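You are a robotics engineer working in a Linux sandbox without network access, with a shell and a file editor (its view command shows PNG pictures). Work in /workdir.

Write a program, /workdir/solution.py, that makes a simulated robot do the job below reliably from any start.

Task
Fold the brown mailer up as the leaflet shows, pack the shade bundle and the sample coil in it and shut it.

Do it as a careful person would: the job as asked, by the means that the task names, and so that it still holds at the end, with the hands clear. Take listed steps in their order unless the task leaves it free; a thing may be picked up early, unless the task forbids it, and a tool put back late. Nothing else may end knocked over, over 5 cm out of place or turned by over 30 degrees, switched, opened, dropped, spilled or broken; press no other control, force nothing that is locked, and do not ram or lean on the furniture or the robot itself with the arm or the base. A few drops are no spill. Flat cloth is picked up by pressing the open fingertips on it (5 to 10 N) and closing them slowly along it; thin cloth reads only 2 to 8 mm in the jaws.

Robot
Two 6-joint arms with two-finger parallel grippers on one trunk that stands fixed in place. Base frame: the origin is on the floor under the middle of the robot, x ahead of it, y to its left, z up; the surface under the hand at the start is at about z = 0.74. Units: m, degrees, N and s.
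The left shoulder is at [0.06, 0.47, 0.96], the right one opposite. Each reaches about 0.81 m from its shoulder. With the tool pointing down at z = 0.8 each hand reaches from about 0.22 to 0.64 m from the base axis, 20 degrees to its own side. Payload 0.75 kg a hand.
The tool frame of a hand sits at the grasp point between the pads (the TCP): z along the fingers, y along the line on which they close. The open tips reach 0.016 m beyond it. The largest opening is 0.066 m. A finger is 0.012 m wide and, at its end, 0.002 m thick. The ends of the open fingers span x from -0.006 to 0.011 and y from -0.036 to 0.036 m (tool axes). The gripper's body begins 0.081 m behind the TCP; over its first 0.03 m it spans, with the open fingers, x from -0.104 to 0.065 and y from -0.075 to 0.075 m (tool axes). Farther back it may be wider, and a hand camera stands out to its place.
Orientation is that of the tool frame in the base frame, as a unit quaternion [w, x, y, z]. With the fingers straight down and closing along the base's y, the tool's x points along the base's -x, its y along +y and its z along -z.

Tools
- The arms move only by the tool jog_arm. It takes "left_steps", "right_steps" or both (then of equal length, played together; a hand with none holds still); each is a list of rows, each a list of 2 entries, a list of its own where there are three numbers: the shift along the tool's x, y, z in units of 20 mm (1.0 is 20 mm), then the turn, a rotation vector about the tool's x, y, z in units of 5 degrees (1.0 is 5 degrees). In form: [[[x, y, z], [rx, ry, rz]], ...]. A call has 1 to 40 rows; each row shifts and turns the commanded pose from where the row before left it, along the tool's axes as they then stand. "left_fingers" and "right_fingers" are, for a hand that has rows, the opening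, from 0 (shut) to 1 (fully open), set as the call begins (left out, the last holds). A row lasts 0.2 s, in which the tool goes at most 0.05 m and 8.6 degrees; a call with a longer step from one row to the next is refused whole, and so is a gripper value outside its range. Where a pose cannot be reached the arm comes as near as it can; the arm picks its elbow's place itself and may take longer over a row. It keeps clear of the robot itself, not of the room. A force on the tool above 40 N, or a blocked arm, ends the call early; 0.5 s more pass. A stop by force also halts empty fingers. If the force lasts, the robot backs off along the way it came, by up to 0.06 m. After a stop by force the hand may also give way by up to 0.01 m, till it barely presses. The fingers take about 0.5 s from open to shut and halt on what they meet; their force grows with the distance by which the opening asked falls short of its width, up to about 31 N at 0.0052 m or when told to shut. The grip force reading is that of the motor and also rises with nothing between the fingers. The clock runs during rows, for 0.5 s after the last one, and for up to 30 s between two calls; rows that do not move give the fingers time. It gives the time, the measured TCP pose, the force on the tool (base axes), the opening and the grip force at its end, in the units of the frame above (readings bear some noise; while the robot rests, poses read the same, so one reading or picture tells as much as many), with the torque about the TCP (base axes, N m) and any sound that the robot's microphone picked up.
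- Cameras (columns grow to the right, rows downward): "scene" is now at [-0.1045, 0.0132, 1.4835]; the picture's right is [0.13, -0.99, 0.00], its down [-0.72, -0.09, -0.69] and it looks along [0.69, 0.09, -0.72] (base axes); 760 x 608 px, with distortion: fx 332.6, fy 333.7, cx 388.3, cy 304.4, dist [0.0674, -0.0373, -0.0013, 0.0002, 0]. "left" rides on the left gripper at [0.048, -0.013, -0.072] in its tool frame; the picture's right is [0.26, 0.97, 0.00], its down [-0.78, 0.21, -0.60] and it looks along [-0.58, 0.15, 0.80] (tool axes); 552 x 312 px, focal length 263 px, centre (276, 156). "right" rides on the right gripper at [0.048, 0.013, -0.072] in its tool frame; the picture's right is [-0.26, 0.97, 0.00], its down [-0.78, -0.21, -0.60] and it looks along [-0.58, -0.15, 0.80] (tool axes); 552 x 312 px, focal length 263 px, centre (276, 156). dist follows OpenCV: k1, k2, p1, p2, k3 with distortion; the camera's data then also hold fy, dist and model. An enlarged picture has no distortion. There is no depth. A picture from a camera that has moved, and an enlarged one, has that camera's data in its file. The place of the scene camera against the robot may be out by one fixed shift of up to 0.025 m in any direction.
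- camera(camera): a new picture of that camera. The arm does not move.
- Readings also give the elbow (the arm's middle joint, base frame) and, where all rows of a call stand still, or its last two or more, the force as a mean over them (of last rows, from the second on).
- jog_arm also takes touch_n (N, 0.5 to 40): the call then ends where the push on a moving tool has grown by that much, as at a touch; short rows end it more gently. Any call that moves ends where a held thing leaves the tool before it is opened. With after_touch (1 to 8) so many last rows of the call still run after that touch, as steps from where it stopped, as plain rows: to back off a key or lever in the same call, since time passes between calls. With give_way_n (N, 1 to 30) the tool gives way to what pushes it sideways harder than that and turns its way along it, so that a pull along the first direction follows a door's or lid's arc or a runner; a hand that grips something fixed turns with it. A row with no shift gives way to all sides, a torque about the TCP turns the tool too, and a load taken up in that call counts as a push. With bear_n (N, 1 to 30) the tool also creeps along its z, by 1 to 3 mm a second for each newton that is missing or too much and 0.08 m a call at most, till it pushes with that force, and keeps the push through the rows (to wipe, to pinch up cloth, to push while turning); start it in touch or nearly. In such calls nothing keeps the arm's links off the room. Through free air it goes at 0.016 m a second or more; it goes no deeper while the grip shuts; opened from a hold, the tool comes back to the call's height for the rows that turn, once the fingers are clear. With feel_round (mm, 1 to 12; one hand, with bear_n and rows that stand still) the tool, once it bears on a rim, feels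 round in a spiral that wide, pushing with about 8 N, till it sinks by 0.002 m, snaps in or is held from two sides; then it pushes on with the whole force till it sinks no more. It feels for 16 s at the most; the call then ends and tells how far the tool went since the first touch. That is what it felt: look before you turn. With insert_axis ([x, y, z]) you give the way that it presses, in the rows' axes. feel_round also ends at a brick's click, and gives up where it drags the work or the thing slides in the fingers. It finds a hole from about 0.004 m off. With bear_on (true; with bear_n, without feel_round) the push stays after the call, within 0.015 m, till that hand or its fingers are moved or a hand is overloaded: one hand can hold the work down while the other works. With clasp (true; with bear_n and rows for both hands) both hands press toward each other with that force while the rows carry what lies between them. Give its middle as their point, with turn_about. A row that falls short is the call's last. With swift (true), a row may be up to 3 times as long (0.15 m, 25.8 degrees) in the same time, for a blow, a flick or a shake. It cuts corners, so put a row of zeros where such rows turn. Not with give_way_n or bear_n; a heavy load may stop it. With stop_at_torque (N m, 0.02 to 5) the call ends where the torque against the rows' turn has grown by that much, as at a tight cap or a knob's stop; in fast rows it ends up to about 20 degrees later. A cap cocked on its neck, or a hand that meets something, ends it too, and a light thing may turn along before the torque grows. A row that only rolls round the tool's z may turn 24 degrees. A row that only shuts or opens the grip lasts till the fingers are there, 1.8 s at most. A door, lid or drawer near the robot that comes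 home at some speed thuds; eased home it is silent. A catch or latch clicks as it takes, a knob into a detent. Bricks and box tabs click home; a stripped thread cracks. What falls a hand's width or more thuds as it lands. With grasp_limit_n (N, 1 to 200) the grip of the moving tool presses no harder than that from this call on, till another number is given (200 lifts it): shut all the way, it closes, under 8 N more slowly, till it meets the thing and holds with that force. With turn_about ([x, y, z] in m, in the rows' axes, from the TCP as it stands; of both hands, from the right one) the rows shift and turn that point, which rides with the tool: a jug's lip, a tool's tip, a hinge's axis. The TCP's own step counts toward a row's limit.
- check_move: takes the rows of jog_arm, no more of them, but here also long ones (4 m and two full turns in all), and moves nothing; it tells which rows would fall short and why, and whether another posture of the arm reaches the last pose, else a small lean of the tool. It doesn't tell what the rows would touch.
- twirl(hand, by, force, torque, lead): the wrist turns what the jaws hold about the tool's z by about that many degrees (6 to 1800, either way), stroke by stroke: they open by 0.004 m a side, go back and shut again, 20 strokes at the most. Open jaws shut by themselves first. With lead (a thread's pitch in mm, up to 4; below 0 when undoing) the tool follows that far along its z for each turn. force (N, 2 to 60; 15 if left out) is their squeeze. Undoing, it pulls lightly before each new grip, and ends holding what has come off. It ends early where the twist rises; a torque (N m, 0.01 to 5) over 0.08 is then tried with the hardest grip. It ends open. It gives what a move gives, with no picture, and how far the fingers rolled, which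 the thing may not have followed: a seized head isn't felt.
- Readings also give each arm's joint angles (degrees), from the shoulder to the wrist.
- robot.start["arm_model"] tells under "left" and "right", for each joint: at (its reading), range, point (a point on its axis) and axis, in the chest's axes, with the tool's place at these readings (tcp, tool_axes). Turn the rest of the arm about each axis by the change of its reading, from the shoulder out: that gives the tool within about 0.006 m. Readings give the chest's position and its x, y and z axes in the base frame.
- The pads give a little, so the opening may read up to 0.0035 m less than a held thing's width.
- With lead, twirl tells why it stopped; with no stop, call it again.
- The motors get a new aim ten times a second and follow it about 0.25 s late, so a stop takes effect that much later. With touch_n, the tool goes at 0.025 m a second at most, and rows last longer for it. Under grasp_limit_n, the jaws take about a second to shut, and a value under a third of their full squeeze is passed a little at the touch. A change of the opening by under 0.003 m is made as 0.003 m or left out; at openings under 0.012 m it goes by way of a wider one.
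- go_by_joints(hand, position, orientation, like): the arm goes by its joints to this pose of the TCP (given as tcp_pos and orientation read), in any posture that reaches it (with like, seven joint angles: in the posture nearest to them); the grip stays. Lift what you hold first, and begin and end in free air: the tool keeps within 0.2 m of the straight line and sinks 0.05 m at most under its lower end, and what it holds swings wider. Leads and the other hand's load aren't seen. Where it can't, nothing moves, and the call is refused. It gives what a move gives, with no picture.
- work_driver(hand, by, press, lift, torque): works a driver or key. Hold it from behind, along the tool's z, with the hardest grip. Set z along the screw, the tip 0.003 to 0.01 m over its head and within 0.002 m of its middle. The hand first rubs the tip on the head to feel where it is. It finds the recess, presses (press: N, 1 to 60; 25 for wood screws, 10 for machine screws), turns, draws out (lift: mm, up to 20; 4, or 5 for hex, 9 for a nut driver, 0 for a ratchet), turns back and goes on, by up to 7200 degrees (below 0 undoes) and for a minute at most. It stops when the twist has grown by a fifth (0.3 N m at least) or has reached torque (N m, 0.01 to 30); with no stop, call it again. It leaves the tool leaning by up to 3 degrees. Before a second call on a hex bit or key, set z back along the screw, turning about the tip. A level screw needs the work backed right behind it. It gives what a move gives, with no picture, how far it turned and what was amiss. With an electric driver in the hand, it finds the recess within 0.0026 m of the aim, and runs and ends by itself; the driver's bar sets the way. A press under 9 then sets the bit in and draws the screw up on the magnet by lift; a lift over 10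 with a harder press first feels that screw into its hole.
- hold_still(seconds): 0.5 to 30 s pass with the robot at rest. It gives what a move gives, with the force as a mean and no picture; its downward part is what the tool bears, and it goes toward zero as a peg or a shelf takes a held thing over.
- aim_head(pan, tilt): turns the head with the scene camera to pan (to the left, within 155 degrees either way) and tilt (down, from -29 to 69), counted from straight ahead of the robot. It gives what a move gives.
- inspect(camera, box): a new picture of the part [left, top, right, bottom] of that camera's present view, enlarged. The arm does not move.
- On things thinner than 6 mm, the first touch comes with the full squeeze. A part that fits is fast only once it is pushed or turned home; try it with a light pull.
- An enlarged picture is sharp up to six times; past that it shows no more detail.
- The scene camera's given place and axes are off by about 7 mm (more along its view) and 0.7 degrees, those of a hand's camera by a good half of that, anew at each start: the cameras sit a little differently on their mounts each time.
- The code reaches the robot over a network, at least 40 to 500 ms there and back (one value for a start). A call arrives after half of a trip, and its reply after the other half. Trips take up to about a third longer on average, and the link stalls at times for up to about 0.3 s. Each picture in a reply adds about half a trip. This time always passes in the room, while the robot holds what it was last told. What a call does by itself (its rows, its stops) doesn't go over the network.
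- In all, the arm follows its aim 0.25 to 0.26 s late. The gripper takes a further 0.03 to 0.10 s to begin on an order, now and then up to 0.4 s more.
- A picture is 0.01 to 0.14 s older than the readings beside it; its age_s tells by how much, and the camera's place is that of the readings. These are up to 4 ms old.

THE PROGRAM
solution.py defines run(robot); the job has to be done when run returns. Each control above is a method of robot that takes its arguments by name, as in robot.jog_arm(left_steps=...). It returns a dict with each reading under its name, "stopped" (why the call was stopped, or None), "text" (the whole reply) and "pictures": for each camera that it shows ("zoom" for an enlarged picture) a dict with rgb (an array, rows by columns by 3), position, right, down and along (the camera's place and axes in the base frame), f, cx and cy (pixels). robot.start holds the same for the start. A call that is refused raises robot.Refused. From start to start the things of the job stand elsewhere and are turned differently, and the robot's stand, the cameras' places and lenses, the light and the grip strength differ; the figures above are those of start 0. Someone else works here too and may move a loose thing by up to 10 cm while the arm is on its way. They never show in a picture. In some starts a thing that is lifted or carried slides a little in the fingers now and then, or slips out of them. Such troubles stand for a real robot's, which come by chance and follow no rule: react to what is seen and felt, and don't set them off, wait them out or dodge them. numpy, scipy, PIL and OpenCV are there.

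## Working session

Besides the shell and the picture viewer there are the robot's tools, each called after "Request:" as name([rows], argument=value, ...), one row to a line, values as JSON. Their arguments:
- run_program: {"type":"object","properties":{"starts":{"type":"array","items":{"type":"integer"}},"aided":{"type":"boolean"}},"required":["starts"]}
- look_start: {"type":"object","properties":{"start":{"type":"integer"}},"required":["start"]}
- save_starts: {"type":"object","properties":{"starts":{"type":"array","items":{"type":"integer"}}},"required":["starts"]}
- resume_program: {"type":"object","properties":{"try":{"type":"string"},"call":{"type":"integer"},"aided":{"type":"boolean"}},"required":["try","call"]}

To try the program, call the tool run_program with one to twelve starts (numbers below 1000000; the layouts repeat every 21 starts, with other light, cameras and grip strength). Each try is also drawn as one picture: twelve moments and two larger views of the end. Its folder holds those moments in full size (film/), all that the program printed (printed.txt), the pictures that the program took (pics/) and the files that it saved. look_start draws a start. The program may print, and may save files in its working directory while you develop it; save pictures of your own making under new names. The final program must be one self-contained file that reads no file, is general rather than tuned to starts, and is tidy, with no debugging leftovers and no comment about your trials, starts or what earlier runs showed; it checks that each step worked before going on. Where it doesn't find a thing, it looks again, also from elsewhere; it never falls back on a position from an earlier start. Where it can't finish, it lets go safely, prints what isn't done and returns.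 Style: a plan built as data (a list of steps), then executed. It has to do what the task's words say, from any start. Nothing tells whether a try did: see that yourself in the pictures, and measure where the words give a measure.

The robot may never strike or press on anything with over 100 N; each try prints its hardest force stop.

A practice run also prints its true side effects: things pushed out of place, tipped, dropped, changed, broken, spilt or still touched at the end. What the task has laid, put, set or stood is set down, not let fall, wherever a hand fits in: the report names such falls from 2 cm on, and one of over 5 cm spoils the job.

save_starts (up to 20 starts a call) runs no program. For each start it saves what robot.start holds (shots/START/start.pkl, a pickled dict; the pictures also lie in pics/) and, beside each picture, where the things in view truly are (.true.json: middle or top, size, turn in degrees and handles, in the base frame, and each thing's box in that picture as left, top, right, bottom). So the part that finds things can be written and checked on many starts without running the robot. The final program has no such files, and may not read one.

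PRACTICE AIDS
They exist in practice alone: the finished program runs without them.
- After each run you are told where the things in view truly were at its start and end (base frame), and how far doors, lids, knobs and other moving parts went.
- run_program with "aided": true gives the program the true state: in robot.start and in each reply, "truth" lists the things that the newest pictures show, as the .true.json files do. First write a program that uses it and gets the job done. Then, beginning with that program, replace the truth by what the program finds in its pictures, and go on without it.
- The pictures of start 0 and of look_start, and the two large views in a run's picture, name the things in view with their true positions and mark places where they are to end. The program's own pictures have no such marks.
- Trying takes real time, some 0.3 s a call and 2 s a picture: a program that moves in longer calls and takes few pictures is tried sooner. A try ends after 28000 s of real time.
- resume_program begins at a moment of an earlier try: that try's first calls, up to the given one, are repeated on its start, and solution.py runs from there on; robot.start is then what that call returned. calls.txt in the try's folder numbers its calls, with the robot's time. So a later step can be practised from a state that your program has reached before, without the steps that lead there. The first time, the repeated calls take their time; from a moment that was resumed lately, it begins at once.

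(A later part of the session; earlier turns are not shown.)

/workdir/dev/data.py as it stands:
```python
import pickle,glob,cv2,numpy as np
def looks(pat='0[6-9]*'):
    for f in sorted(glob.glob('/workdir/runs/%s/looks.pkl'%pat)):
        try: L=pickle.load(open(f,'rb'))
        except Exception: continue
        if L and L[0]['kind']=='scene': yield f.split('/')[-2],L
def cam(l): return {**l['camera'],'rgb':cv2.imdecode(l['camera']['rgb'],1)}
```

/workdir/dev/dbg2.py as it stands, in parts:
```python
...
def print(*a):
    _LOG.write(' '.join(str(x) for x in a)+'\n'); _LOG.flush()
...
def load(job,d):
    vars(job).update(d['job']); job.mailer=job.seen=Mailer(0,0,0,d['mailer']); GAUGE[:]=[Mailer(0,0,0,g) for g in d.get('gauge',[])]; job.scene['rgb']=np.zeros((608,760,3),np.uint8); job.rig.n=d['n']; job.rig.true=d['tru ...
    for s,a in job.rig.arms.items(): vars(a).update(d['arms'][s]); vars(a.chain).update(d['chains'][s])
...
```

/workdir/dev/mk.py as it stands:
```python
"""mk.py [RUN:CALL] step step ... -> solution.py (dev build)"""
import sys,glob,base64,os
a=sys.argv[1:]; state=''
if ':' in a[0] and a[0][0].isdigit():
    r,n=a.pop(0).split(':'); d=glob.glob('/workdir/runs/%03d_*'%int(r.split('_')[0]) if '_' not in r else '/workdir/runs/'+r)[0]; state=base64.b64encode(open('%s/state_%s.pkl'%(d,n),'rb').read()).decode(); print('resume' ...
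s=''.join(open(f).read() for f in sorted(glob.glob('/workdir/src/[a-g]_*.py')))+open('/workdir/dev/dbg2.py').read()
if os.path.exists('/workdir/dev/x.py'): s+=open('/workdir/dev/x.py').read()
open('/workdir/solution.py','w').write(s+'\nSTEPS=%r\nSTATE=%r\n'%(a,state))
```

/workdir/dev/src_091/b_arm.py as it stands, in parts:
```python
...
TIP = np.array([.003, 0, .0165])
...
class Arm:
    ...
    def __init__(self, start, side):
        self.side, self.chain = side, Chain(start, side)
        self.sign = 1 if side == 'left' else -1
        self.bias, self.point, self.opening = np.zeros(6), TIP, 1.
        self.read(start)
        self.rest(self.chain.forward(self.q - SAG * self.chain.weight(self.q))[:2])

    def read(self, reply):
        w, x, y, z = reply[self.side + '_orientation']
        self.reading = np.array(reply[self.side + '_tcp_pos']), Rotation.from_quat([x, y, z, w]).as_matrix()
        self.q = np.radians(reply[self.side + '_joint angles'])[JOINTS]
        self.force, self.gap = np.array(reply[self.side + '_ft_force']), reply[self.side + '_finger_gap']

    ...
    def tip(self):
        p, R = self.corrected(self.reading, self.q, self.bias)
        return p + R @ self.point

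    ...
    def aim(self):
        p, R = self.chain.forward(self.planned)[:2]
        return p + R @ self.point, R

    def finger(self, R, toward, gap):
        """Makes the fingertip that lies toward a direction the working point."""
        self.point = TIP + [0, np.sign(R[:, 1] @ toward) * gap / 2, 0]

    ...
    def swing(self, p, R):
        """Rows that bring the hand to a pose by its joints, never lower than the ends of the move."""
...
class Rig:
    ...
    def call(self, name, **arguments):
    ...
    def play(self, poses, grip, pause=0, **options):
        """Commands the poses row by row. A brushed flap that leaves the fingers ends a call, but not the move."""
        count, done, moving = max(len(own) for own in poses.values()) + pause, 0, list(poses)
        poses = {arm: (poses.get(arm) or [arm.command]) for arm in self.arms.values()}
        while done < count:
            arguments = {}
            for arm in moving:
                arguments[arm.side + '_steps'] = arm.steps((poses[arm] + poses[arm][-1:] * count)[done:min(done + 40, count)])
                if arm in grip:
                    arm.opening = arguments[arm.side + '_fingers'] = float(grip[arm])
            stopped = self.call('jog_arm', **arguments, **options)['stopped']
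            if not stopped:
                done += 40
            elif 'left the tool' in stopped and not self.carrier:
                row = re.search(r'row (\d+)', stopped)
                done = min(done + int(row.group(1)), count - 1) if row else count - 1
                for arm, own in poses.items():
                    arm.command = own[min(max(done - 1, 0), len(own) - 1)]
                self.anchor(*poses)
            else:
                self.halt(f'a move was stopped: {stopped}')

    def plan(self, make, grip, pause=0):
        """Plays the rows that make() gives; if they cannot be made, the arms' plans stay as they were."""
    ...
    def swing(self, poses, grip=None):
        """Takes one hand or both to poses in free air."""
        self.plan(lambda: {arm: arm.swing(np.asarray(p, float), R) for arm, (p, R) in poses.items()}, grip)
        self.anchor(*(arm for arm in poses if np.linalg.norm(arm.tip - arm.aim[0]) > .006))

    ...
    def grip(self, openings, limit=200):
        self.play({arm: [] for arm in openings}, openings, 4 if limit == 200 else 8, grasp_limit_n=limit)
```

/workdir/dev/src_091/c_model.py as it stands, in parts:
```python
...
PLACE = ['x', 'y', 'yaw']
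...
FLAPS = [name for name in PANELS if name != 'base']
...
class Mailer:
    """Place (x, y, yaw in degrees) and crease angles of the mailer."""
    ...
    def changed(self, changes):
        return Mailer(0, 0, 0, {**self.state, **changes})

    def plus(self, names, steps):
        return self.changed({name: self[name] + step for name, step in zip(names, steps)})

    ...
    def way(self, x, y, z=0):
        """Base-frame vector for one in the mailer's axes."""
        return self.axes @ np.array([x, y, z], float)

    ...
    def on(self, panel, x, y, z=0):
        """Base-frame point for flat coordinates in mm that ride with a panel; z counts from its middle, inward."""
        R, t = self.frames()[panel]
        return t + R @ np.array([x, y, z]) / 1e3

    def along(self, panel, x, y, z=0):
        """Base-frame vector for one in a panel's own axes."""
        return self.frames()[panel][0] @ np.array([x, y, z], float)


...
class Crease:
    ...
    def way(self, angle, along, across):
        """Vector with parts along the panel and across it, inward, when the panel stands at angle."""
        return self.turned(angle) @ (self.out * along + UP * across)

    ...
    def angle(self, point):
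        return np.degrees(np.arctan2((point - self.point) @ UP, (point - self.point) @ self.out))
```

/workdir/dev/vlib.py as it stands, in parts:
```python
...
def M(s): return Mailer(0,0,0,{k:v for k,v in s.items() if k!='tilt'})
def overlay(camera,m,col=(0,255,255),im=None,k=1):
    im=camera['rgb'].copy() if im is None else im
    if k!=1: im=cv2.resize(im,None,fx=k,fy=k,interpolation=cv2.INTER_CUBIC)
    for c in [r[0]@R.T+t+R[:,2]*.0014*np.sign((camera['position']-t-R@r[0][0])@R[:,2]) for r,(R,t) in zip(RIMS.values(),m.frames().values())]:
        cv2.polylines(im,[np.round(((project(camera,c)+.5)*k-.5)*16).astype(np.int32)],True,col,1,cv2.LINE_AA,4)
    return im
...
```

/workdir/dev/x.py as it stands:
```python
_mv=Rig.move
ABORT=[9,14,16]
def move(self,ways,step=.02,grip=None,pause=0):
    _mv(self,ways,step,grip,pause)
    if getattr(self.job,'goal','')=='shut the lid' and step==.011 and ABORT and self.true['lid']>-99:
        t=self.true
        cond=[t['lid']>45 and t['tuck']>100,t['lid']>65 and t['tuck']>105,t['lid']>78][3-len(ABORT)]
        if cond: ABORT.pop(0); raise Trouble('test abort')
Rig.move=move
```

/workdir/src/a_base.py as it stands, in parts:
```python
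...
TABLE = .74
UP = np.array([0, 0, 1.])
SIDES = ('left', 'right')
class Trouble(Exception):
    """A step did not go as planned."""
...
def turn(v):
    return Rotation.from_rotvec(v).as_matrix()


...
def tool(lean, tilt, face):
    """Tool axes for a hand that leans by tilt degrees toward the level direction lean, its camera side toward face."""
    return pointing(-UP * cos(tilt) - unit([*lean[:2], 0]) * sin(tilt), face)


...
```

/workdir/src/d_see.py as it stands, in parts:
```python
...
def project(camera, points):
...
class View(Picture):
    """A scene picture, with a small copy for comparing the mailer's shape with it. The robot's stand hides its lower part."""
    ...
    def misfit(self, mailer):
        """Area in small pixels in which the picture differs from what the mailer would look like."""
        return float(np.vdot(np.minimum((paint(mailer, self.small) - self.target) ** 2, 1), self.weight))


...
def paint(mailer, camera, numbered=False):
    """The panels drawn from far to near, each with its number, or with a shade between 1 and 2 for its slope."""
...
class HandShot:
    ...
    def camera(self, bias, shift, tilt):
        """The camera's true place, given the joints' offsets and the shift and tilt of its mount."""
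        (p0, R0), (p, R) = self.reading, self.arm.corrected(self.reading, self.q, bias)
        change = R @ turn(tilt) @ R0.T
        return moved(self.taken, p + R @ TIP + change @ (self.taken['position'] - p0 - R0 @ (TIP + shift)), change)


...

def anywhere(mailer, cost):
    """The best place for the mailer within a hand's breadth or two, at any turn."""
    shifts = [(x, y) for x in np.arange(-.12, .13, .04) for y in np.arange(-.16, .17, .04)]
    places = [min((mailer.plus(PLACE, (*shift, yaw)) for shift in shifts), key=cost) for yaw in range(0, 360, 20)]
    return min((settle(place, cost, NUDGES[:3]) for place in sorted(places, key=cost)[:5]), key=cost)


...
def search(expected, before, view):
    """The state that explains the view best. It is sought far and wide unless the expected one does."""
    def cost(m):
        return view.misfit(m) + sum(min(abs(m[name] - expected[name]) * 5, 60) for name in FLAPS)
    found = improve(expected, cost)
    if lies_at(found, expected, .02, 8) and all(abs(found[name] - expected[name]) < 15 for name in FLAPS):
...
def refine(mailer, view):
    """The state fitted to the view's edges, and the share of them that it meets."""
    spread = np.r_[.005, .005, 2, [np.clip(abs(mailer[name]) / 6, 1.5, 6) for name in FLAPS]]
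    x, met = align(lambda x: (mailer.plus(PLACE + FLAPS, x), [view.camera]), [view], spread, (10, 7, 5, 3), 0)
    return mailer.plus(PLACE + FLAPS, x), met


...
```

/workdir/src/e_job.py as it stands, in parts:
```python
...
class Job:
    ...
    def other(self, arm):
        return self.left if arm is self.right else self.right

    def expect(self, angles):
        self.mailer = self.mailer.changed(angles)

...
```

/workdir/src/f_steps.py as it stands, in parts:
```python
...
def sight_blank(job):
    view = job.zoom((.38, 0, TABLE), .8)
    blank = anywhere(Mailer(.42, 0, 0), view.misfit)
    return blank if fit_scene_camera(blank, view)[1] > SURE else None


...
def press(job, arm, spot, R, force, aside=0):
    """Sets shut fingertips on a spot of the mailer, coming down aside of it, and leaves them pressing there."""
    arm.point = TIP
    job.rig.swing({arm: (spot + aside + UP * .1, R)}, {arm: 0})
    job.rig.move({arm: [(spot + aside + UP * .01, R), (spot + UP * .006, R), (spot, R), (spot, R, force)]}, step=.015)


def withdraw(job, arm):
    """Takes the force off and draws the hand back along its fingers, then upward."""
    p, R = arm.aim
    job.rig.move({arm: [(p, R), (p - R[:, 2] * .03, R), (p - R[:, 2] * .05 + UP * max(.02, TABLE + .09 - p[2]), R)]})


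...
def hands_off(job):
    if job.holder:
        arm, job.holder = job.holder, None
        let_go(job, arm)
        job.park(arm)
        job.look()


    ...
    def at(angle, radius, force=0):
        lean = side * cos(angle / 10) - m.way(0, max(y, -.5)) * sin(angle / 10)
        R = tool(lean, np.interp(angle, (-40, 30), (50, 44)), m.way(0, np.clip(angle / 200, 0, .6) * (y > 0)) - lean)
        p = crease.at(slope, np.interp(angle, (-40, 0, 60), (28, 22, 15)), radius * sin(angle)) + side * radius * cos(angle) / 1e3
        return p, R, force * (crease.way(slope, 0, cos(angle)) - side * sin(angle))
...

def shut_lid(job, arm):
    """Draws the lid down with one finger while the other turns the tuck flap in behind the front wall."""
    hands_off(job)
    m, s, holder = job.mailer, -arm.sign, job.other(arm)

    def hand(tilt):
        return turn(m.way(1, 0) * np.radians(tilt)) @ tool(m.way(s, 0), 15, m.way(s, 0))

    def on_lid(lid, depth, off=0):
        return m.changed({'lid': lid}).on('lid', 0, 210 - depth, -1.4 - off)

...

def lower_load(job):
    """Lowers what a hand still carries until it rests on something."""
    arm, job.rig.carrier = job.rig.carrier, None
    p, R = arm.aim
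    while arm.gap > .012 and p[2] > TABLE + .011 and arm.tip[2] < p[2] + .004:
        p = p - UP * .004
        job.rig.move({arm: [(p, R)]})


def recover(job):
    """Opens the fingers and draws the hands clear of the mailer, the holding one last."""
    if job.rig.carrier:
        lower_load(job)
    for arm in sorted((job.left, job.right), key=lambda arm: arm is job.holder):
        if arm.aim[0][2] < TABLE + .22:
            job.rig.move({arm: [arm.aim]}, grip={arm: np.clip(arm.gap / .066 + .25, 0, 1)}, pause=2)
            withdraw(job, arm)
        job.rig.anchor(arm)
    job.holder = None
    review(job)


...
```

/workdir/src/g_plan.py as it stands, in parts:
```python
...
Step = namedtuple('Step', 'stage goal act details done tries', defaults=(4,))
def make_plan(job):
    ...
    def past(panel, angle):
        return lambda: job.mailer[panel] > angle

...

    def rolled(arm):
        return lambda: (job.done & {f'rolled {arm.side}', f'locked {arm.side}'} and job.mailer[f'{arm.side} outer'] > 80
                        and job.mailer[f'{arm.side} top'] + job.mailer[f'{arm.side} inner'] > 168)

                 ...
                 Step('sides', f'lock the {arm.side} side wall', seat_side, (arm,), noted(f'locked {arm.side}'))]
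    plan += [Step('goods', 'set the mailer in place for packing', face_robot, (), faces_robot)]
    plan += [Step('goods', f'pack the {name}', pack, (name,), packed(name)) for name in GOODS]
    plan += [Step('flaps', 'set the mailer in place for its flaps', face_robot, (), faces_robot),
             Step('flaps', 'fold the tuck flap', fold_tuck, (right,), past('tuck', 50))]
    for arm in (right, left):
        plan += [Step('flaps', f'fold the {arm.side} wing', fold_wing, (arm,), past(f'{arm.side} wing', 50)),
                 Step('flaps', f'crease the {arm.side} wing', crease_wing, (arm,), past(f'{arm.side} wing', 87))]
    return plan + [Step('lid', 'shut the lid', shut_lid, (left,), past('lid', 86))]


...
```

View /workdir/runs/099_start102/pics/472_zoom.png

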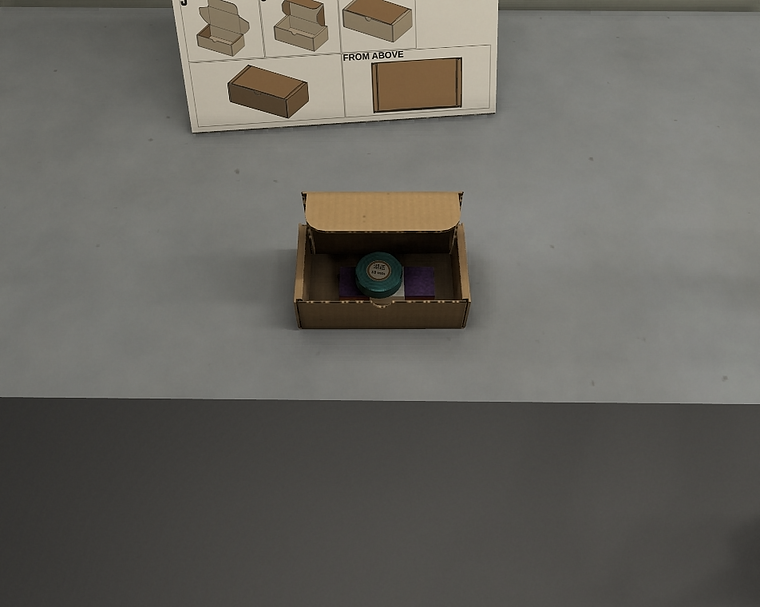

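```bash
cd /workdir; cat dev/vl.py; cat dev/vlib.py; cat dev/vo.py | head -40; ls runs | tail -40
```

```text
"""vl.py 'pattern' [from:to] : redo the saved looks offline, list those that differ from the truth"""
exec(open('/workdir/dev/vlib.py').read())
import glob,pickle
SH=lambda n:''.join(w[0] for w in n.split()) if ' ' in n else n
A,B=map(int,(sys.argv[2] if len(sys.argv)>2 else '0:9999').split(':'))
for f in sorted(glob.glob('/workdir/runs/%s/looks.pkl'%sys.argv[1])):
    print(f.split('/')[-2])
    for l in pickle.load(open(f,'rb')):
        if l['kind']!='look' or not A<=l['n']<=B: continue
        v=View(cam(l)); t=M(l['true']); t0=time.time(); b,q=refine(search(M(l['guess']),M(l['before']),v),v)
        lim={n:22 if 'ear' in n else 3 if n=='back' else 12 if n[-3:] in('top','ner') else 6 if n=='lid' else 10 for n in FLAPS}
        bad=[n for n in FLAPS if abs(b[n]-t[n])>lim[n]]; d=t.local(b.at(0,0))
        if bad or q<.7 or np.abs(d).max()>3 or B<9999: print('  %d %s q%.2f %.1fs misfit %.0f/%.0f'%(l['n'],l['step'][:24],q,time.time()-t0,v.misfit(b),v.misfit(t)),d[:2].round(1),' '.join('%s %.0f/%.0f'%(SH(n),b[n],t[n]) for n in bad))
import glob,sys,pickle,time
sys.path.insert(0,'/workdir/dev')
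for _f in sorted(glob.glob('/workdir/src/[a-e]_*.py')): exec(compile(open(_f).read(),_f,'exec'))
from data import looks,cam
np.set_printoptions(precision=2,suppress=True,linewidth=200)
def M(s): return Mailer(0,0,0,{k:v for k,v in s.items() if k!='tilt'})
def overlay(camera,m,col=(0,255,255),im=None,k=1):
    im=camera['rgb'].copy() if im is None else im
    if k!=1: im=cv2.resize(im,None,fx=k,fy=k,interpolation=cv2.INTER_CUBIC)
    for c in [r[0]@R.T+t+R[:,2]*.0014*np.sign((camera['position']-t-R@r[0][0])@R[:,2]) for r,(R,t) in zip(RIMS.values(),m.frames().values())]:
        cv2.polylines(im,[np.round(((project(camera,c)+.5)*k-.5)*16).astype(np.int32)],True,col,1,cv2.LINE_AA,4)
    return im
fixed=adjusted
"""vo.py RUN idx... : truth (cyan) and fit (red) overlays"""
__name__='x'; exec(open('/workdir/dev/vt.py').read())
name,L=next(looks(sys.argv[1])); x,_=cams(L); ims=[]
for i in map(int,sys.argv[2:]):
    l=L[i]; c=fixed(cam(l),x); v=View(c); t=M(l['true']); k=3 if len(sys.argv)<4 else 2
    im=overlay(c,t,k=k); uv=project(c,np.vstack(faces(t,c['position'])[0]))*k
    lo=np.maximum(uv.min(0)-30,0).astype(int); hi=(uv.max(0)+30).astype(int)
    ims.append(im[lo[1]:hi[1],lo[0]:hi[0],::-1]); print({k:v for k,v in l['true'].items() if abs(v)>.3})
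h=max(i.shape[0] for i in ims); cv2.imwrite('/tmp/m.png',np.hstack([np.pad(i,((0,h-i.shape[0]),(0,0),(0,0))) for i in ims]))
089_start26
089_start27
089_start28
089_start29
090_start28
091_start30
091_start31
091_start32
091_start33
091_start34
091_start35
091_start36
091_start37
091_start38
091_start39
091_start40
091_start42
092_start100
092_start101
092_start102
092_start103
092_start104
092_start105
092_start106
092_start107
092_start108
092_start109
098_start102
098_start105
098_start207
098_start208
098_start217
098_start221
098_start228
098_start239
098_start246
098_start264
098_start271
098_start290
099_start102
```

```bash
cd /workdir; python3 - <<'E'
import re
p='src/d_see.py'; s=open(p).read()
s=s.replace('''def anywhere(mailer, cost):
    """The best place for the mailer within a hand's breadth or two, at any turn."""
    shifts = [(x, y) for x in np.arange(-.12, .13, .04) for y in np.arange(-.16, .17, .04)]
    places = [min((mailer.plus(PLACE, (*shift, yaw)) for shift in shifts), key=cost) for yaw in range(0, 360, 20)]
''','''def anywhere(mailer, cost, swing=80):
    """The best place for the mailer within a hand's breadth or two, turned by up to swing degrees."""
    shifts = [(x, y) for x in np.arange(-.12, .13, .04) for y in np.arange(-.16, .17, .04)]
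    places = [min((mailer.plus(PLACE, (*shift, yaw)) for shift in shifts), key=cost) for yaw in range(-swing, swing + 1, 20)]
''')
open(p,'w').write(s)
p='src/f_steps.py'; s=open(p).read()
s=s.replace("anywhere(Mailer(.42, 0, 0), view.misfit)","anywhere(Mailer(.42, 0, 0), view.misfit, 170)")
open(p,'w').write(s)
E
export OMP_NUM_THREADS=1; python3 dev/vl.py '099_*' 0:420; grep -n "anywhere" dev/*.py | head
```

```text
099_start102
  392 shut the lid q0.85 0.6s misfit 2817/2891 [-0.5  0.1] 
  413 shut the lid q0.77 7.1s misfit 2436/2461 [0.  0.5] back 66/91 lid 52/16
  415 shut the lid q0.74 5.5s misfit 1332/1391 [1.1 1.1] back 64/91 lid 54/16
  419 shut the lid q0.71 0.3s misfit 1004/1162 [-0.1  0.1] lid 0/16
```

```bash
cd /workdir; export OMP_NUM_THREADS=1; cat > /tmp/a.py <<'E'
exec(open('/workdir/dev/vlib.py').read())
L=[l for l in pickle.load(open('/workdir/runs/099_start102/looks.pkl','rb')) if l['kind']=='look']
l=[l for l in L if l['n']==419][0]
v=View(cam(l)); t=M(l['true']); b,q=refine(search(M(l['guess']),M(l['before']),v),v)
print(refine(t,v)[1],q,{k:(round(b[k]),round(t[k])) for k in FLAPS})
uv=project(v.camera,t.at(0,0,60)).astype(int); u0,v0=uv[0]-200,uv[1]-200
c=lambda im:im[v0:v0+330,u0:u0+400]
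g=lambda a:np.dstack([cv2.resize((a*120).astype(np.uint8),None,fx=3,fy=3,interpolation=0)]*3)
rows=[np.hstack([c(overlay(v.camera,t)),c(overlay(v.camera,b)),c(v.camera['rgb'])]),np.hstack([c(g(paint(t,v.small))),c(g(paint(b,v.small))),c(g(v.target*v.weight+.4*(1-v.weight)))])]
cv2.imwrite('/tmp/m.png',np.vstack(rows)[...,::-1])
E
python3 /tmp/a.py
```

```text
0.8104575163398693 0.7071428571428572 {'front': (89, 89), 'back': (91, 91), 'lid': (0, 16), 'tuck': (59, 68), 'left front ear': (90, 89), 'left back ear': (94, 90), 'left wing': (95, 100), 'left outer': (89, 90), 'left top': (89, 88), 'left inner': (91, 91), 'right front ear': (91, 89), 'right back ear': (93, 89), 'right wing': (95, 100), 'right outer': (89, 90), 'right top': (89, 92), 'right inner': (91, 88)}
```

View /tmp/m.png

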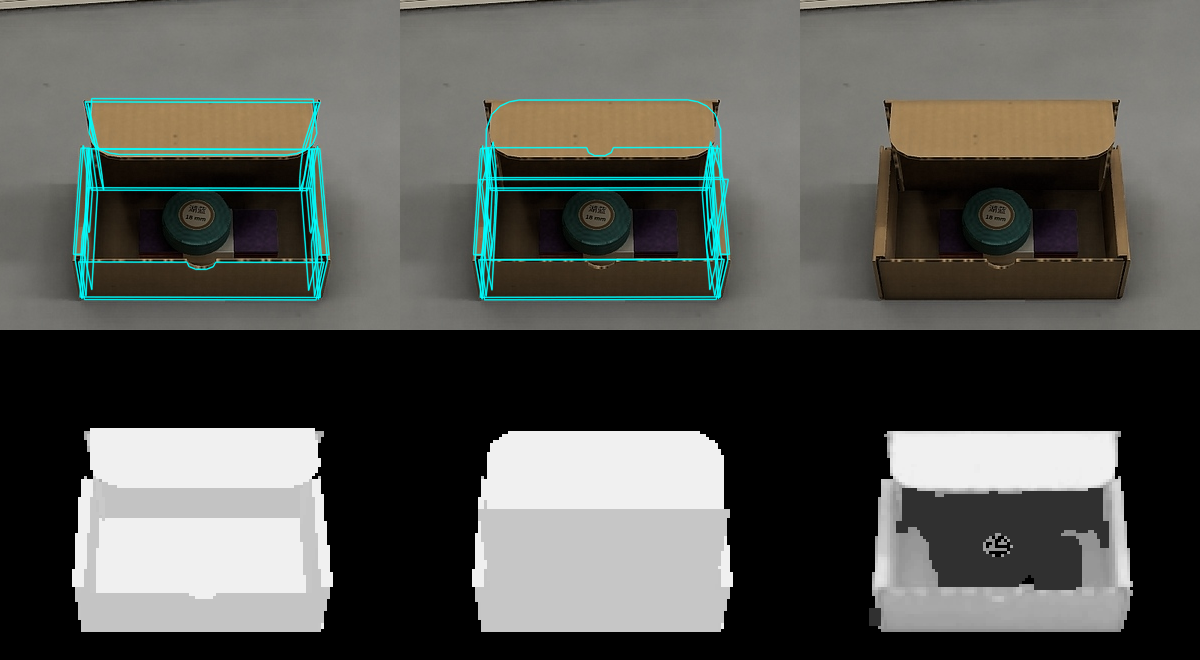

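```bash
cd /workdir; export OMP_NUM_THREADS=1; python3 - <<'E'
p='src/d_see.py'; s=open(p).read()
s=s.replace('''    def cost(m):
        return view.misfit(m) + sum(min(abs(m[name] - expected[name]) * 5, 60) for name in FLAPS)
''','''    boxed = all(before[side + ' outer'] > 80 and before[side + ' inner'] > 80 for side in SIDES)

    def cost(m):
        surprise = sum(min(abs(m[name] - expected[name]) * 5, 60) for name in FLAPS)
        return view.misfit(m) + surprise + boxed * 30 * max(abs(m['back'] - 90) - 4, 0)
''')
open(p,'w').write(s)
E
python3 dev/vl.py '099_*' 0:416; (python3 dev/vl.py '098_start2[0-2]*' & python3 dev/vl.py '098_start102' ; wait)
```

```text
099_start102
  392 shut the lid q0.85 0.6s misfit 2817/2891 [-0.5  0.1] 
  413 shut the lid q0.81 5.4s misfit 2430/2461 [-0.4  0.4] 
  415 shut the lid q0.74 5.6s misfit 1337/1391 [-0.7  1. ] 
098_start102
098_start207
098_start208
098_start217
098_start221
098_start228
```

```bash
cd /workdir; python3 dev/mk.py 098_start102:388 plan
```

```text
resume runs/098_start102 388
```

Request:
resume_program(try="runs/098_start102", call=388, aided=true)

```text
start 102: the program ran to its end; ended at 1278 s after 93 calls; force stops 0; side effects: mailer right roll is still touched; picture: runs/100_start102/film.png
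truly, at the start (base frame, m): brown mailer middle [0.365, -0.017, 0.741], turned 138.0 degrees; shade bundle middle [0.504, -0.343, 0.748], turned 154.0 degrees; brown mailer inside top [0.363, -0.02, 0.743], turned 138.0 degrees; sample coil middle [0.425, 0.289, 0.749], turned 170.0 degrees; brown mailer left back ear middle [0.396, -0.151, 0.741], turned to 0.0 degrees (shut 90.0, open 0.0); brown mailer left lid wing middle [0.335, -0.206, 0.741], turned to 0.0 degrees (shut 90.0, open 0.0); brown mailer right front ear middle [0.335, 0.117, 0.741], turned to -0.0 degrees (shut 90.0, open 0.0); brown mailer front wall middle [0.419, 0.043, 0.741], turned to 0.0 degrees (shut 90.0, open 0.0); brown mailer left outer wall middle [0.457, -0.099, 0.741], turned to -0.0 degrees (shut 90.0, open 0.0); brown mailer back wall middle [0.311, -0.077, 0.741], turned to -0.0 degrees (shut 90.0, open 0.0); brown mailer lid middle [0.258, -0.137, 0.741], turned to -0.0 degrees (shut 90.0, open 0.0); brown mailer left wall top middle [0.481, -0.121, 0.741], turned to -0.0 degrees (shut 90.0, open 0.0); brown mailer left inner wall middle [0.505, -0.142, 0.741], turned to -0.0 degrees (shut 90.0, open 0.0); brown mailer right outer wall middle [0.274, 0.065, 0.741], turned to -0.0 degrees (shut 90.0, open 0.0); brown mailer right wall top middle [0.249, 0.087, 0.741], turned to -0.0 degrees (shut 90.0, open 0.0); brown mailer tuck flap middle [0.208, -0.193, 0.741], turned to -0.0 degrees (shut 90.0, open 0.0)
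truly, at the end (base frame, m): brown mailer middle [0.273, -0.45, 0.873], turned -150.0 degrees; brown mailer inside top [0.274, -0.454, 0.873], turned -150.0 degrees; brown mailer right wall top middle [0.314, -0.462, 0.972], turned to 76.0 degrees (shut 90.0, open 0.0); brown mailer right lid wing middle [0.305, -0.458, 0.959], turned to 99.3 degrees (shut 90.0, open 0.0); brown mailer right inner wall middle [0.288, -0.46, 0.963], turned to 103.1 degrees (shut 90.0, open 0.0); brown mailer right outer wall middle [0.284, -0.461, 0.97], turned to 89.7 degrees (shut 90.0, open 0.0); brown mailer lid middle [0.34, -0.454, 0.886], turned to 78.5 degrees (shut 90.0, open 0.0); brown mailer tuck flap middle [0.324, -0.404, 0.888], turned to 98.9 degrees (shut 90.0, open 0.0); brown mailer front wall middle [0.302, -0.399, 0.884], turned to 89.5 degrees (shut 90.0, open 0.0); brown mailer left outer wall middle [0.32, -0.44, 0.787], turned to 89.5 degrees (shut 90.0, open 0.0)
truly, parts that move: brown mailer left back ear turns from 90 (shut) to 0 (open) degrees: 0 at the start, 0 to 0 on the way, 0 at the end; brown mailer left lid wing turns from 90 (shut) to 0 (open) degrees: 0 at the start, 0 to 100.6 on the way, 88.7 at the end; brown mailer right front ear turns from 90 (shut) to 0 (open) degrees: -0 at the start, -0 to 89.7 on the way, 89.5 at the end; brown mailer front wall turns from 90 (shut) to 0 (open) degrees: 0 at the start, 0 to 89.6 on the way, 89.5 at the end; brown mailer left outer wall turns from 90 (shut) to 0 (open) degrees: -0 at the start, -0 to 89.5 on the way, 89.5 at the end; brown mailer back wall turns from 90 (shut) to 0 (open) degrees: -0 at the start, -0 to 91.3 on the way, 90.5 at the end; brown mailer lid turns from 90 (shut) to 0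 (open) degrees: -0 at the start, -45.1 to 81.7 on the way, 78.5 at the end; brown mailer left wall top turns from 90 (shut) to 0 (open) degrees: -0 at the start, -0 to 88.3 on the way, 87 at the end
```

```bash
cd /workdir; d=$(ls -d runs/100_* | head -1); sed -e 's/Lfe.*Li=[0-9]*//; s/Rfe.*Ri=[0-9]*//' $d/log.txt | tail -n +18
```

```text
~[405] l [-1 1 98] e[ 0 -3 -4] F[5 1 0] r [89 17 62] e[ 1 -3 0] F[ 0 1 11] M(360,-3,-90.3) F=89 B=91 Lid=55 T=108  Lw=100  Rw=100
Could not shut the lid: test abort
~[406] l [ 0 2 100] e[ 1 -2 -1] F[-1 -2 -1] r [89 17 62] e[ 1 -3 0] F[ 1 0 12] M(360,-3,-90.3) F=89 B=91 Lid=47 T=100  Lw=100  Rw=100
~[407] l [-13 -8 166] e[ 1 -1 -3] F[ 0 1 -2] r [89 17 62] e[ 1 -3 0] F[ 1 0 11] M(360,-3,-90.3) F=89 B=91 Lid=20 T=68  Lw=100  Rw=99
~[409] r [83 17 68] e[-1 0 6] F[ 1 -2 0] M(361,-7,-89.3) F=89 B=91 Lid=16 T=68  Lw=100  Rw=109
~[410] r [120 14 125] e[ 2 -1 -2] F[-2 3 -2] M(362,-7,-89.3) F=89 B=91 Lid=16 T=68  Lw=100  Rw=100
~[412] l [-337 -28 231] e[0 0 1] F[2 5 0] r [324 -34 230] e[1 1 0] F[0 4 0] M(362,-7,-89.4) F=89 B=91 Lid=16 T=68  Lw=100  Rw=100
[413] look 0.79 e(-0.4 0.3 0.2) Lid~20 M(362,-7,-89.4) F=89 B=91 Lid=16 T=68  Lw=100  Rw=100 bundle coil
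== 413 shut the lid
~[414] r [ 89 18 163] e[1 0 1] F[ 2 -4 1] M(362,-7,-89.3) F=89 B=91 Lid=16 T=68  Lw=100  Rw=100
~[415] r [88 17 62] e[-1 -1 0] F[-1 3 11] M(362,-7,-89.3) F=89 B=91 Lid=16 T=68  Lw=100  Rw=100
~[416] l [-31 41 227] e[ 0 2 -1] F[-5 -5 -1] r [88 17 62] e[ 0 -2 0] F[ 1 1 11] M(362,-7,-89.3) F=90 B=91 Lid=16 T=68  Lw=100  Rw=100
~[417] l [ 2 21 142] e[ 3 -5 -1] F[7 6 0] r [88 17 62] e[ 0 -2 0] F[ 0 2 10] M(362,-7,-89.3) F=90 B=91 Lid=26 T=76  Lw=100  Rw=100
~[418] l [ 0 -12 121] e[ 1 -1 2] F[2 1 2] r [88 17 62] e[ 0 -2 0] F[ 0 1 11] M(362,-7,-89.3) F=90 B=91 Lid=45 T=68  Lw=100  Rw=100
~[419] l [ -1 -1 108] e[0 0 1] F[-4 -3 2] r [88 17 62] e[ 0 -2 0] F[ 0 0 11] M(362,-7,-89.3) F=90 B=91 Lid=47 T=68  Lw=100  Rw=100
~[420] l [ 0 4 104] e[ 1 -3 1] F[-7 -5 3] r [88 18 62] e[ 0 -2 0] F[ 0 1 11] M(361,-7,-89.3) F=90 B=91 Lid=47 T=68  Lw=100  Rw=100
~[421] l [ -1 6 102] e[ 0 -2 -1] F[6 4 1] r [88 18 62] e[ 0 -2 0] F[ 0 1 12] M(361,-7,-89.3) F=90 B=91 Lid=49 T=83  Lw=100  Rw=100
~[422] l [ 0 4 102] e[ 0 -3 -2] F[6 2 0] r [88 18 62] e[ 0 -2 0] F[ 1 1 11] M(361,-7,-89.3) F=90 B=91 Lid=50 T=97  Lw=100  Rw=100
~[423] l [ 0 4 102] e[ 0 -3 -2] F[6 1 1] r [88 18 62] e[ 0 -2 0] F[ 1 1 10] M(361,-7,-89.3) F=90 B=91 Lid=52 T=109  Lw=100  Rw=100
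~[424] l [ 0 -1 100] e[ 1 -6 -2] F[ 5 -1 2] r [88 17 62] e[ 0 -2 0] F[ 0 1 12] M(362,-7,-89.3) F=90 B=90 Lid=55 T=116  Lw=100  Rw=100
~[425] l [ 0 -4 94] e[ 1 -4 -1] F[ 2 -2 2] r [88 18 62] e[ 0 -2 0] F[ 0 2 12] M(362,-7,-90.3) F=90 B=89 Lid=63 T=116  Lw=100  Rw=100
~[426] l [ 0 -7 87] e[ 0 -2 0] F[ 0 -3 4] r [88 17 62] e[ 0 -2 0] F[-1 1 11] M(363,-7,-90.3) F=90 B=90 Lid=67 T=116  Lw=100  Rw=100
Could not shut the lid: test abort
~[427] l [ 2 -9 88] e[ 3 -3 1] F[ 0 -1 -2] r [88 17 62] e[ 0 -2 0] F[ 1 0 11] M(363,-7,-90.3) F=90 B=90 Lid=60 T=108  Lw=100  Rw=99
~[428] l [-10 -30 147] e[1 0 0] F[ 6 2 -2] r [89 18 62] e[-1 -3 0] F[-1 1 11] M(359,-5,-89.3) F=90 B=91 Lid=30 T=68  Lw=100  Rw=99
~[430] r [85 18 69] e[-2 2 7] F[-1 1 0] M(361,-9,-87.3) F=90 B=91 Lid=25 T=68  Lw=100  Rw=108
~[431] r [121 16 126] e[ 1 0 -1] F[-3 5 -3] M(361,-9,-87.3) F=90 B=91 Lid=25 T=68  Lw=100  Rw=100
~[433] l [-331 -52 230] e[0 1 0] F[3 3 0] r [329 -24 229] e[ 1 0 -1] F[-3 4 0] M(368,-3,-92.4) F=90 B=91 Lid=20 T=65  Lw=100  Rw=100
[434] look 0.80 e(-0.3 1.0 0.1)  M(368,-3,-92.4) F=90 B=91 Lid=20 T=65  Lw=100  Rw=100 bundle coil
== 434 shut the lid
~[435] r [ 87 18 162] e[-1 -1 0] F[ 3 -3 1] M(368,-3,-92.3) F=90 B=91 Lid=20 T=65  Lw=100  Rw=100
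~[436] r [88 18 61] e[-1 -1 0] F[-1 2 11] M(368,-3,-92.3) F=90 B=91 Lid=20 T=65  Lw=100  Rw=100
~[437] l [-32 34 227] e[-2 0 0] F[-5 -5 -1] r [88 18 61] e[-1 -1 0] F[ 0 1 11] M(368,-3,-92.3) F=90 B=91 Lid=20 T=65  Lw=100  Rw=100
~[438] l [ 2 15 139] e[ 3 -6 -3] F[7 6 0] r [87 18 61] e[-1 -1 -1] F[ 0 1 12] M(368,-3,-92.3) F=90 B=90 Lid=30 T=70  Lw=100  Rw=100
~[439] l [ 0 -15 117] e[ 0 -1 0] F[1 3 3] r [87 17 61] e[-1 -2 -1] F[ 0 1 12] M(368,-3,-92.3) F=90 B=91 Lid=49 T=68  Lw=100  Rw=100
~[440] l [ 0 -6 104] e[ 0 -3 -1] F[-5 -5 2] r [87 17 61] e[-1 -2 -1] F[-1 1 12] M(368,-3,-92.3) F=90 B=91 Lid=53 T=68  Lw=100  Rw=100
~[441] l [ 0 2 102] e[ 0 -2 0] F[-5 -4 2] r [87 17 61] e[-1 -2 -1] F[-1 3 12] M(368,-3,-92.3) F=90 B=91 Lid=50 T=68  Lw=100  Rw=100
~[442] l [ -1 3 100] e[ 0 -2 -2] F[6 4 0] r [87 17 61] e[-1 -2 -1] F[-1 2 12] M(368,-3,-92.3) F=90 B=91 Lid=53 T=78  Lw=100  Rw=100
~[443] l [-1 2 99] e[ 0 -2 -3] F[6 3 1] r [88 17 61] e[-1 -2 -1] F[-1 2 12] M(368,-3,-92.3) F=90 B=91 Lid=55 T=92  Lw=100  Rw=99
~[444] l [ 0 0 99] e[ 0 -3 -3] F[5 2 0] r [88 17 61] e[-1 -1 -1] F[-1 1 12] M(369,-3,-92.3) F=90 B=91 Lid=57 T=104  Lw=100  Rw=99
~[445] l [ 0 -4 97] e[ 1 -5 -3] F[4 1 1] r [87 17 61] e[-1 -1 -1] F[-1 2 11] M(370,-3,-93.3) F=90 B=90 Lid=59 T=114  Lw=100  Rw=99
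~[446] l [ 0 -7 92] e[ 0 -3 -1] F[ 2 -1 2] r [88 17 61] e[ 0 -1 -1] F[-1 2 12] M(370,-3,-93.3) F=90 B=90 Lid=64 T=114  Lw=100  Rw=99
~[447] l [ 0 -10 86] e[ 1 -1 1] F[ 0 -2 4] r [88 17 61] e[ 0 -1 -1] F[-1 2 12] M(370,-3,-93.3) F=90 B=90 Lid=69 T=114  Lw=100  Rw=99
~[448] l [ 1 -13 76] e[ 1 -2 0] F[-3 -2 3] r [88 17 61] e[ 0 -1 -1] F[-1 2 12] M(370,-3,-93.3) F=90 B=91 Lid=77 T=100  Lw=100  Rw=99
~[449] l [ -5 -13 71] e[-5 4 -5] F[6 6 0] r [87 17 61] e[-1 -2 -1] F[-1 2 12] M(370,-3,-93.3) F=90 B=91 Lid=82 T=97  Lw=100  Rw=99
Could not shut the lid: test abort
~[450] l [ 0 -17 74] e[ 0 1 -1] F[-1 0 -3] r [88 17 61] e[ 0 -2 -1] F[ 0 2 11] M(370,-3,-93.3) F=90 B=91 Lid=82 T=97  Lw=100  Rw=99
~[451] l [-12 -18 142] e[ 1 0 -2] F[ 1 0 -4] r [88 17 61] e[ 0 -2 -1] F[-1 1 11] M(370,-3,-93.3) F=90 B=91 Lid=82 T=97  Lw=100  Rw=99
~[453] r [81 17 68] e[-3 1 6] F[0 0 0] M(374,-7,-94.3 t1) F=90 B=91 Lid=82 T=97  Lw=100  Rw=99
~[454] r [ 55 16 125] e[ 0 0 -2] F[-3 5 -3] M(371,-69,-94.3 t20) F=90 B=91 Lid=82 T=97  Lw=100  Rw=99
~[456] l [-383 -500 230] e[-1 0 0] F[-2 4 1] r [-24 55 228] e[ 1 1 -2] F[-4 1 0] M(280,-298,-147.3 t78) F=90 B=91 Lid=82 T=97  Lw=89  Rw=99
~[458] l [-574 -731 230] e[-2 1 0] F[-3 2 0] r [-25 57 228] e[ 0 0 -2] F[-2 2 -1] M(277,-448,-145.3 t79) F=90 B=91 Lid=81 T=97  Lw=89  Rw=99
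   !! poor look 0.00 M(249,-163,627.7) F=89 B=90 Lid=22 T=63  Lw=94  Rw=94
   !! poor look 0.00 M(353,-3,627.7) F=89 B=90 Lid=22 T=63  Lw=94  Rw=94
Could not get the hands clear: the mailer is not recognised
~[463] l [-395 -494 230] e[-1 0 0] F[ 2 -4 -1] r [-26 56 229] e[ 1 1 -1] F[ 3 0 -2] M(277,-300,-146.3 t79) F=90 B=91 Lid=81 T=97  Lw=89  Rw=99
   !! poor look 0.16 M(304,-322,732.9) F=89 B=86 Lid=21 T=63  Lw=94  Rw=94
~[465] l [-559 -739 230] e[2 2 0] F[-4 3 1] r [-27 56 231] e[ 0 -1 1] F[-4 3 -1] M(275,-448,-146.3 t79) F=90 B=91 Lid=81 T=98  Lw=89  Rw=99
   !! poor look 0.31 M(748,-40,736.1) F=89 B=85 Lid=90 T=63  Lw=94  Rw=94
Could not get the hands clear: the mailer is not recognised
~[470] l [-376 -508 230] e[0 0 0] F[ 1 -3 -2] r [-27 54 230] e[2 0 0] F[ 5 -1 -2] M(277,-300,-148.3 t79) F=90 B=91 Lid=80 T=98  Lw=89  Rw=99
   !! poor look 0.14 M(308,-325,734.6) F=89 B=86 Lid=21 T=63  Lw=94  Rw=94
~[472] l [-533 -761 230] e[0 1 0] F[-4 3 1] r [-29 54 229] e[-1 -1 -1] F[-4 3 -1] M(277,-449,-148.3 t79) F=90 B=91 Lid=80 T=98  Lw=89  Rw=99
   !! poor look 0.29 M(749,-40,735.8) F=89 B=85 Lid=92 T=63  Lw=94  Rw=94
   !! poor look 0.50 M(756,-61,721.9) F=89 B=89 Lid=21 T=63  Lw=95  Rw=94
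Could not get the hands clear: the mailer is not recognised
~[477] l [-349 -528 231] e[0 0 1] F[ 2 -3 -2] r [-31 52 231] e[1 1 1] F[ 4 1 -2] M(278,-301,-151.3 t79) F=90 B=91 Lid=79 T=99  Lw=89  Rw=99
   !! poor look 0.18 M(309,-326,731.9) F=89 B=85 Lid=21 T=63  Lw=94  Rw=94
~[479] l [-507 -781 231] e[0 1 1] F[-4 3 0] r [-30 52 228] e[ 1 0 -2] F[-4 3 0] M(278,-451,-150.3 t79) F=90 B=91 Lid=79 T=99  Lw=89  Rw=99
   !! poor look 0.34 M(751,-46,731.8) F=89 B=84 Lid=93 T=63  Lw=94  Rw=94
Could not get the hands clear: the mailer is not recognised
Not done: shut the lid.
```

```bash
cd /workdir; python3 - <<'E'
p='src/f_steps.py'; s=open(p).read()
a=s.index('def shut_lid'); b=s.index('def lower_load')
s=s[:a]+'''def on_lid(mailer, lid, depth, off=0):
    """The point outside the lid, depth mm from the tuck flap's crease, when the lid stands at an angle."""
    return mailer.changed({'lid': lid}).on('lid', 0, 210 - depth, -1.4 - off)


def tuck_lid(job, arm):
    """Draws the lid down with one finger while the other turns the tuck flap in behind the front wall."""
    hands_off(job)
    job.done.discard('pressed')
    m, s, holder = job.mailer, -arm.sign, job.other(arm)

    def hand(tilt):
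        return turn(m.way(1, 0) * np.radians(tilt)) @ tool(m.way(s, 0), 15, m.way(s, 0))

    def drawn(lid, off=0):
        if lid < 5:
            return on_lid(m, lid, 0) + m.way(0, 1 + off, lid / 10 - 13) / 1e3, hand(0)
        return on_lid(m, lid, 12, off), hand(np.clip(5 - lid / 4, -8, 0)), m.changed({'lid': lid}).along('lid', 0, 0, 2)

    def lead(way, gap=.066):
        job.rig.move({arm: way}, .011, grip={arm: gap / .066})
        if holder.tip[2] < TABLE + .056:
            raise Trouble('the holding hand slipped off the side wall')
        if np.linalg.norm(arm.tip - arm.aim[0]) > .016:
            raise Trouble('the lid is stuck')

    def straddle(lid, tuck):
        far = on_lid(m, lid, 36)
        _, y, z = (far - m.changed({'lid': lid, 'tuck': tuck}).on('tuck', 0, 246, -1.4)) @ m.axes
        R, gap = hand(np.degrees(np.arctan2(z, y))), min(np.hypot(y, z), .066)
        arm.finger(R, m.way(0, 1), gap)
        lead([(far, R, m.way(0, (tuck - 70) / 40, -2.5))], gap)

    press(job, holder, m.at(-88.5 * s, 18, 62), tool(m.way(-s, 0), 42, m.way(0, -1)), m.way(1.5 * s, 0, -15))
    p, R = drawn(m['lid'], 14)[:2]
    arm.finger(R, m.way(0, 1), .066)
    job.rig.swing({arm: (p + UP * .08 + m.way(.03 * s, 0), tool(m.way(s, 0), 30, m.way(s, 0)))}, {arm: 1})
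    lead([(p, R), drawn(m['lid'])])
    for angles in ((-35, -22), (-10, 0), (10, 20), (30, 40, 50)):
        if angles[-1] > m['lid']:
            lead([drawn(max(t, m['lid'])) for t in angles])
    lead([(on_lid(m, 52, 28), hand(-8), -3 * UP)])
    for lid, tuck in ((50, 66), (50, 80), (50, 94), (50, 106), (52, 118), (60, 118), (68, 117)):
        straddle(lid, tuck)
    R = hand(0)
    lead([(on_lid(m, 72, 36), hand(18), -5 * UP), (on_lid(m, 76, 36), R, -6 * UP)], arm.opening * .066)
    arm.finger(R, m.way(0, 1), .06)
    lead([(on_lid(m, 78, 30), R, -6 * UP)], .06)
    withdraw(job, holder)
    job.rig.move({arm: [(on_lid(m, 84, 30), R, -8 * UP)]}, .005, pause=3)
    withdraw(job, arm)
    job.expect({'lid': 86, 'tuck': 93})


def press_lid(job, arm):
    """Presses the lid home and holds it there so that its crease sets."""
    m, side = job.mailer, job.mailer.way(-arm.sign, 0)
    R = tool(side, 10, side)
    press(job, arm, on_lid(m, m['lid'], 30), R, -6 * UP)
    job.rig.move({arm: [(on_lid(m, 90, 30), R, -12 * UP), (on_lid(m, 92, 30), R, -20 * UP)]}, .005, pause=5)
    job.rig.call('hold_still', seconds=10)
    withdraw(job, arm)
    job.done.add('pressed')
    job.expect({'lid': 90, 'tuck': 90})


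'''+s[b:]
s=s.replace('''    """Opens the fingers and draws the hands clear of the mailer, the holding one last."""''','''    """Opens fingers that may hold something and draws the hands clear of the mailer, the holding one last."""''')
s=s.replace('''            job.rig.move({arm: [arm.aim]}, grip={arm: np.clip(arm.gap / .066 + .25, 0, 1)}, pause=2)
''','''            job.rig.move({arm: [arm.aim]}, grip={} if arm.fist else {arm: np.clip(arm.gap / .066 + .25, 0, 1)}, pause=2)
''')
open(p,'w').write(s)
p='src/b_arm.py'; s=open(p).read()
s=s.replace("self.bias, self.point, self.opening = np.zeros(6), TIP, 1.","self.bias, self.point, self.opening, self.fist = np.zeros(6), TIP, 1., False")
s=s.replace('''                    arm.opening = arguments[arm.side + '_fingers'] = float(grip[arm])
''','''                    arm.opening, arm.fist = float(grip[arm]), False
                    arguments[arm.side + '_fingers'] = arm.opening
''')
s=s.replace('''        """Takes one hand or both to poses in free air."""
        self.plan(lambda: {arm: arm.swing(np.asarray(p, float), R) for arm, (p, R) in poses.items()}, grip)
''','''        """Takes one hand or both to poses in free air. Fingers that shut on the way make an empty fist."""
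        self.plan(lambda: {arm: arm.swing(np.asarray(p, float), R) for arm, (p, R) in poses.items()}, grip)
        for arm in grip or ():
            arm.fist = arm.opening == 0
''')
open(p,'w').write(s)
p='src/g_plan.py'; s=open(p).read()
s=s.replace('''    return plan + [Step('lid', 'shut the lid', shut_lid, (left,), past('lid', 86))]''','''    return plan + [Step('lid', 'tuck the lid in', tuck_lid, (left,), past('lid', 74), 5),
                   Step('lid', 'press the lid shut', press_lid, (left,), shut)]''')
s=s.replace('''    def rolled(arm):''','''    def shut():
        return 'pressed' in job.done and job.mailer['lid'] > 86

    def rolled(arm):''')
open(p,'w').write(s)
E
sed -i "s/'shut the lid'/'tuck the lid in'/" dev/x.py; grep -n "shut the" dev/*.py; python3 dev/mk.py 098_start102:388 plan
```

```text
dev/lids.py:5:    if 'shut the lid' not in t: continue
dev/lids.py:7:    for l in t[t.index('shut the lid'):].split('\n'):
resume runs/098_start102 388
```

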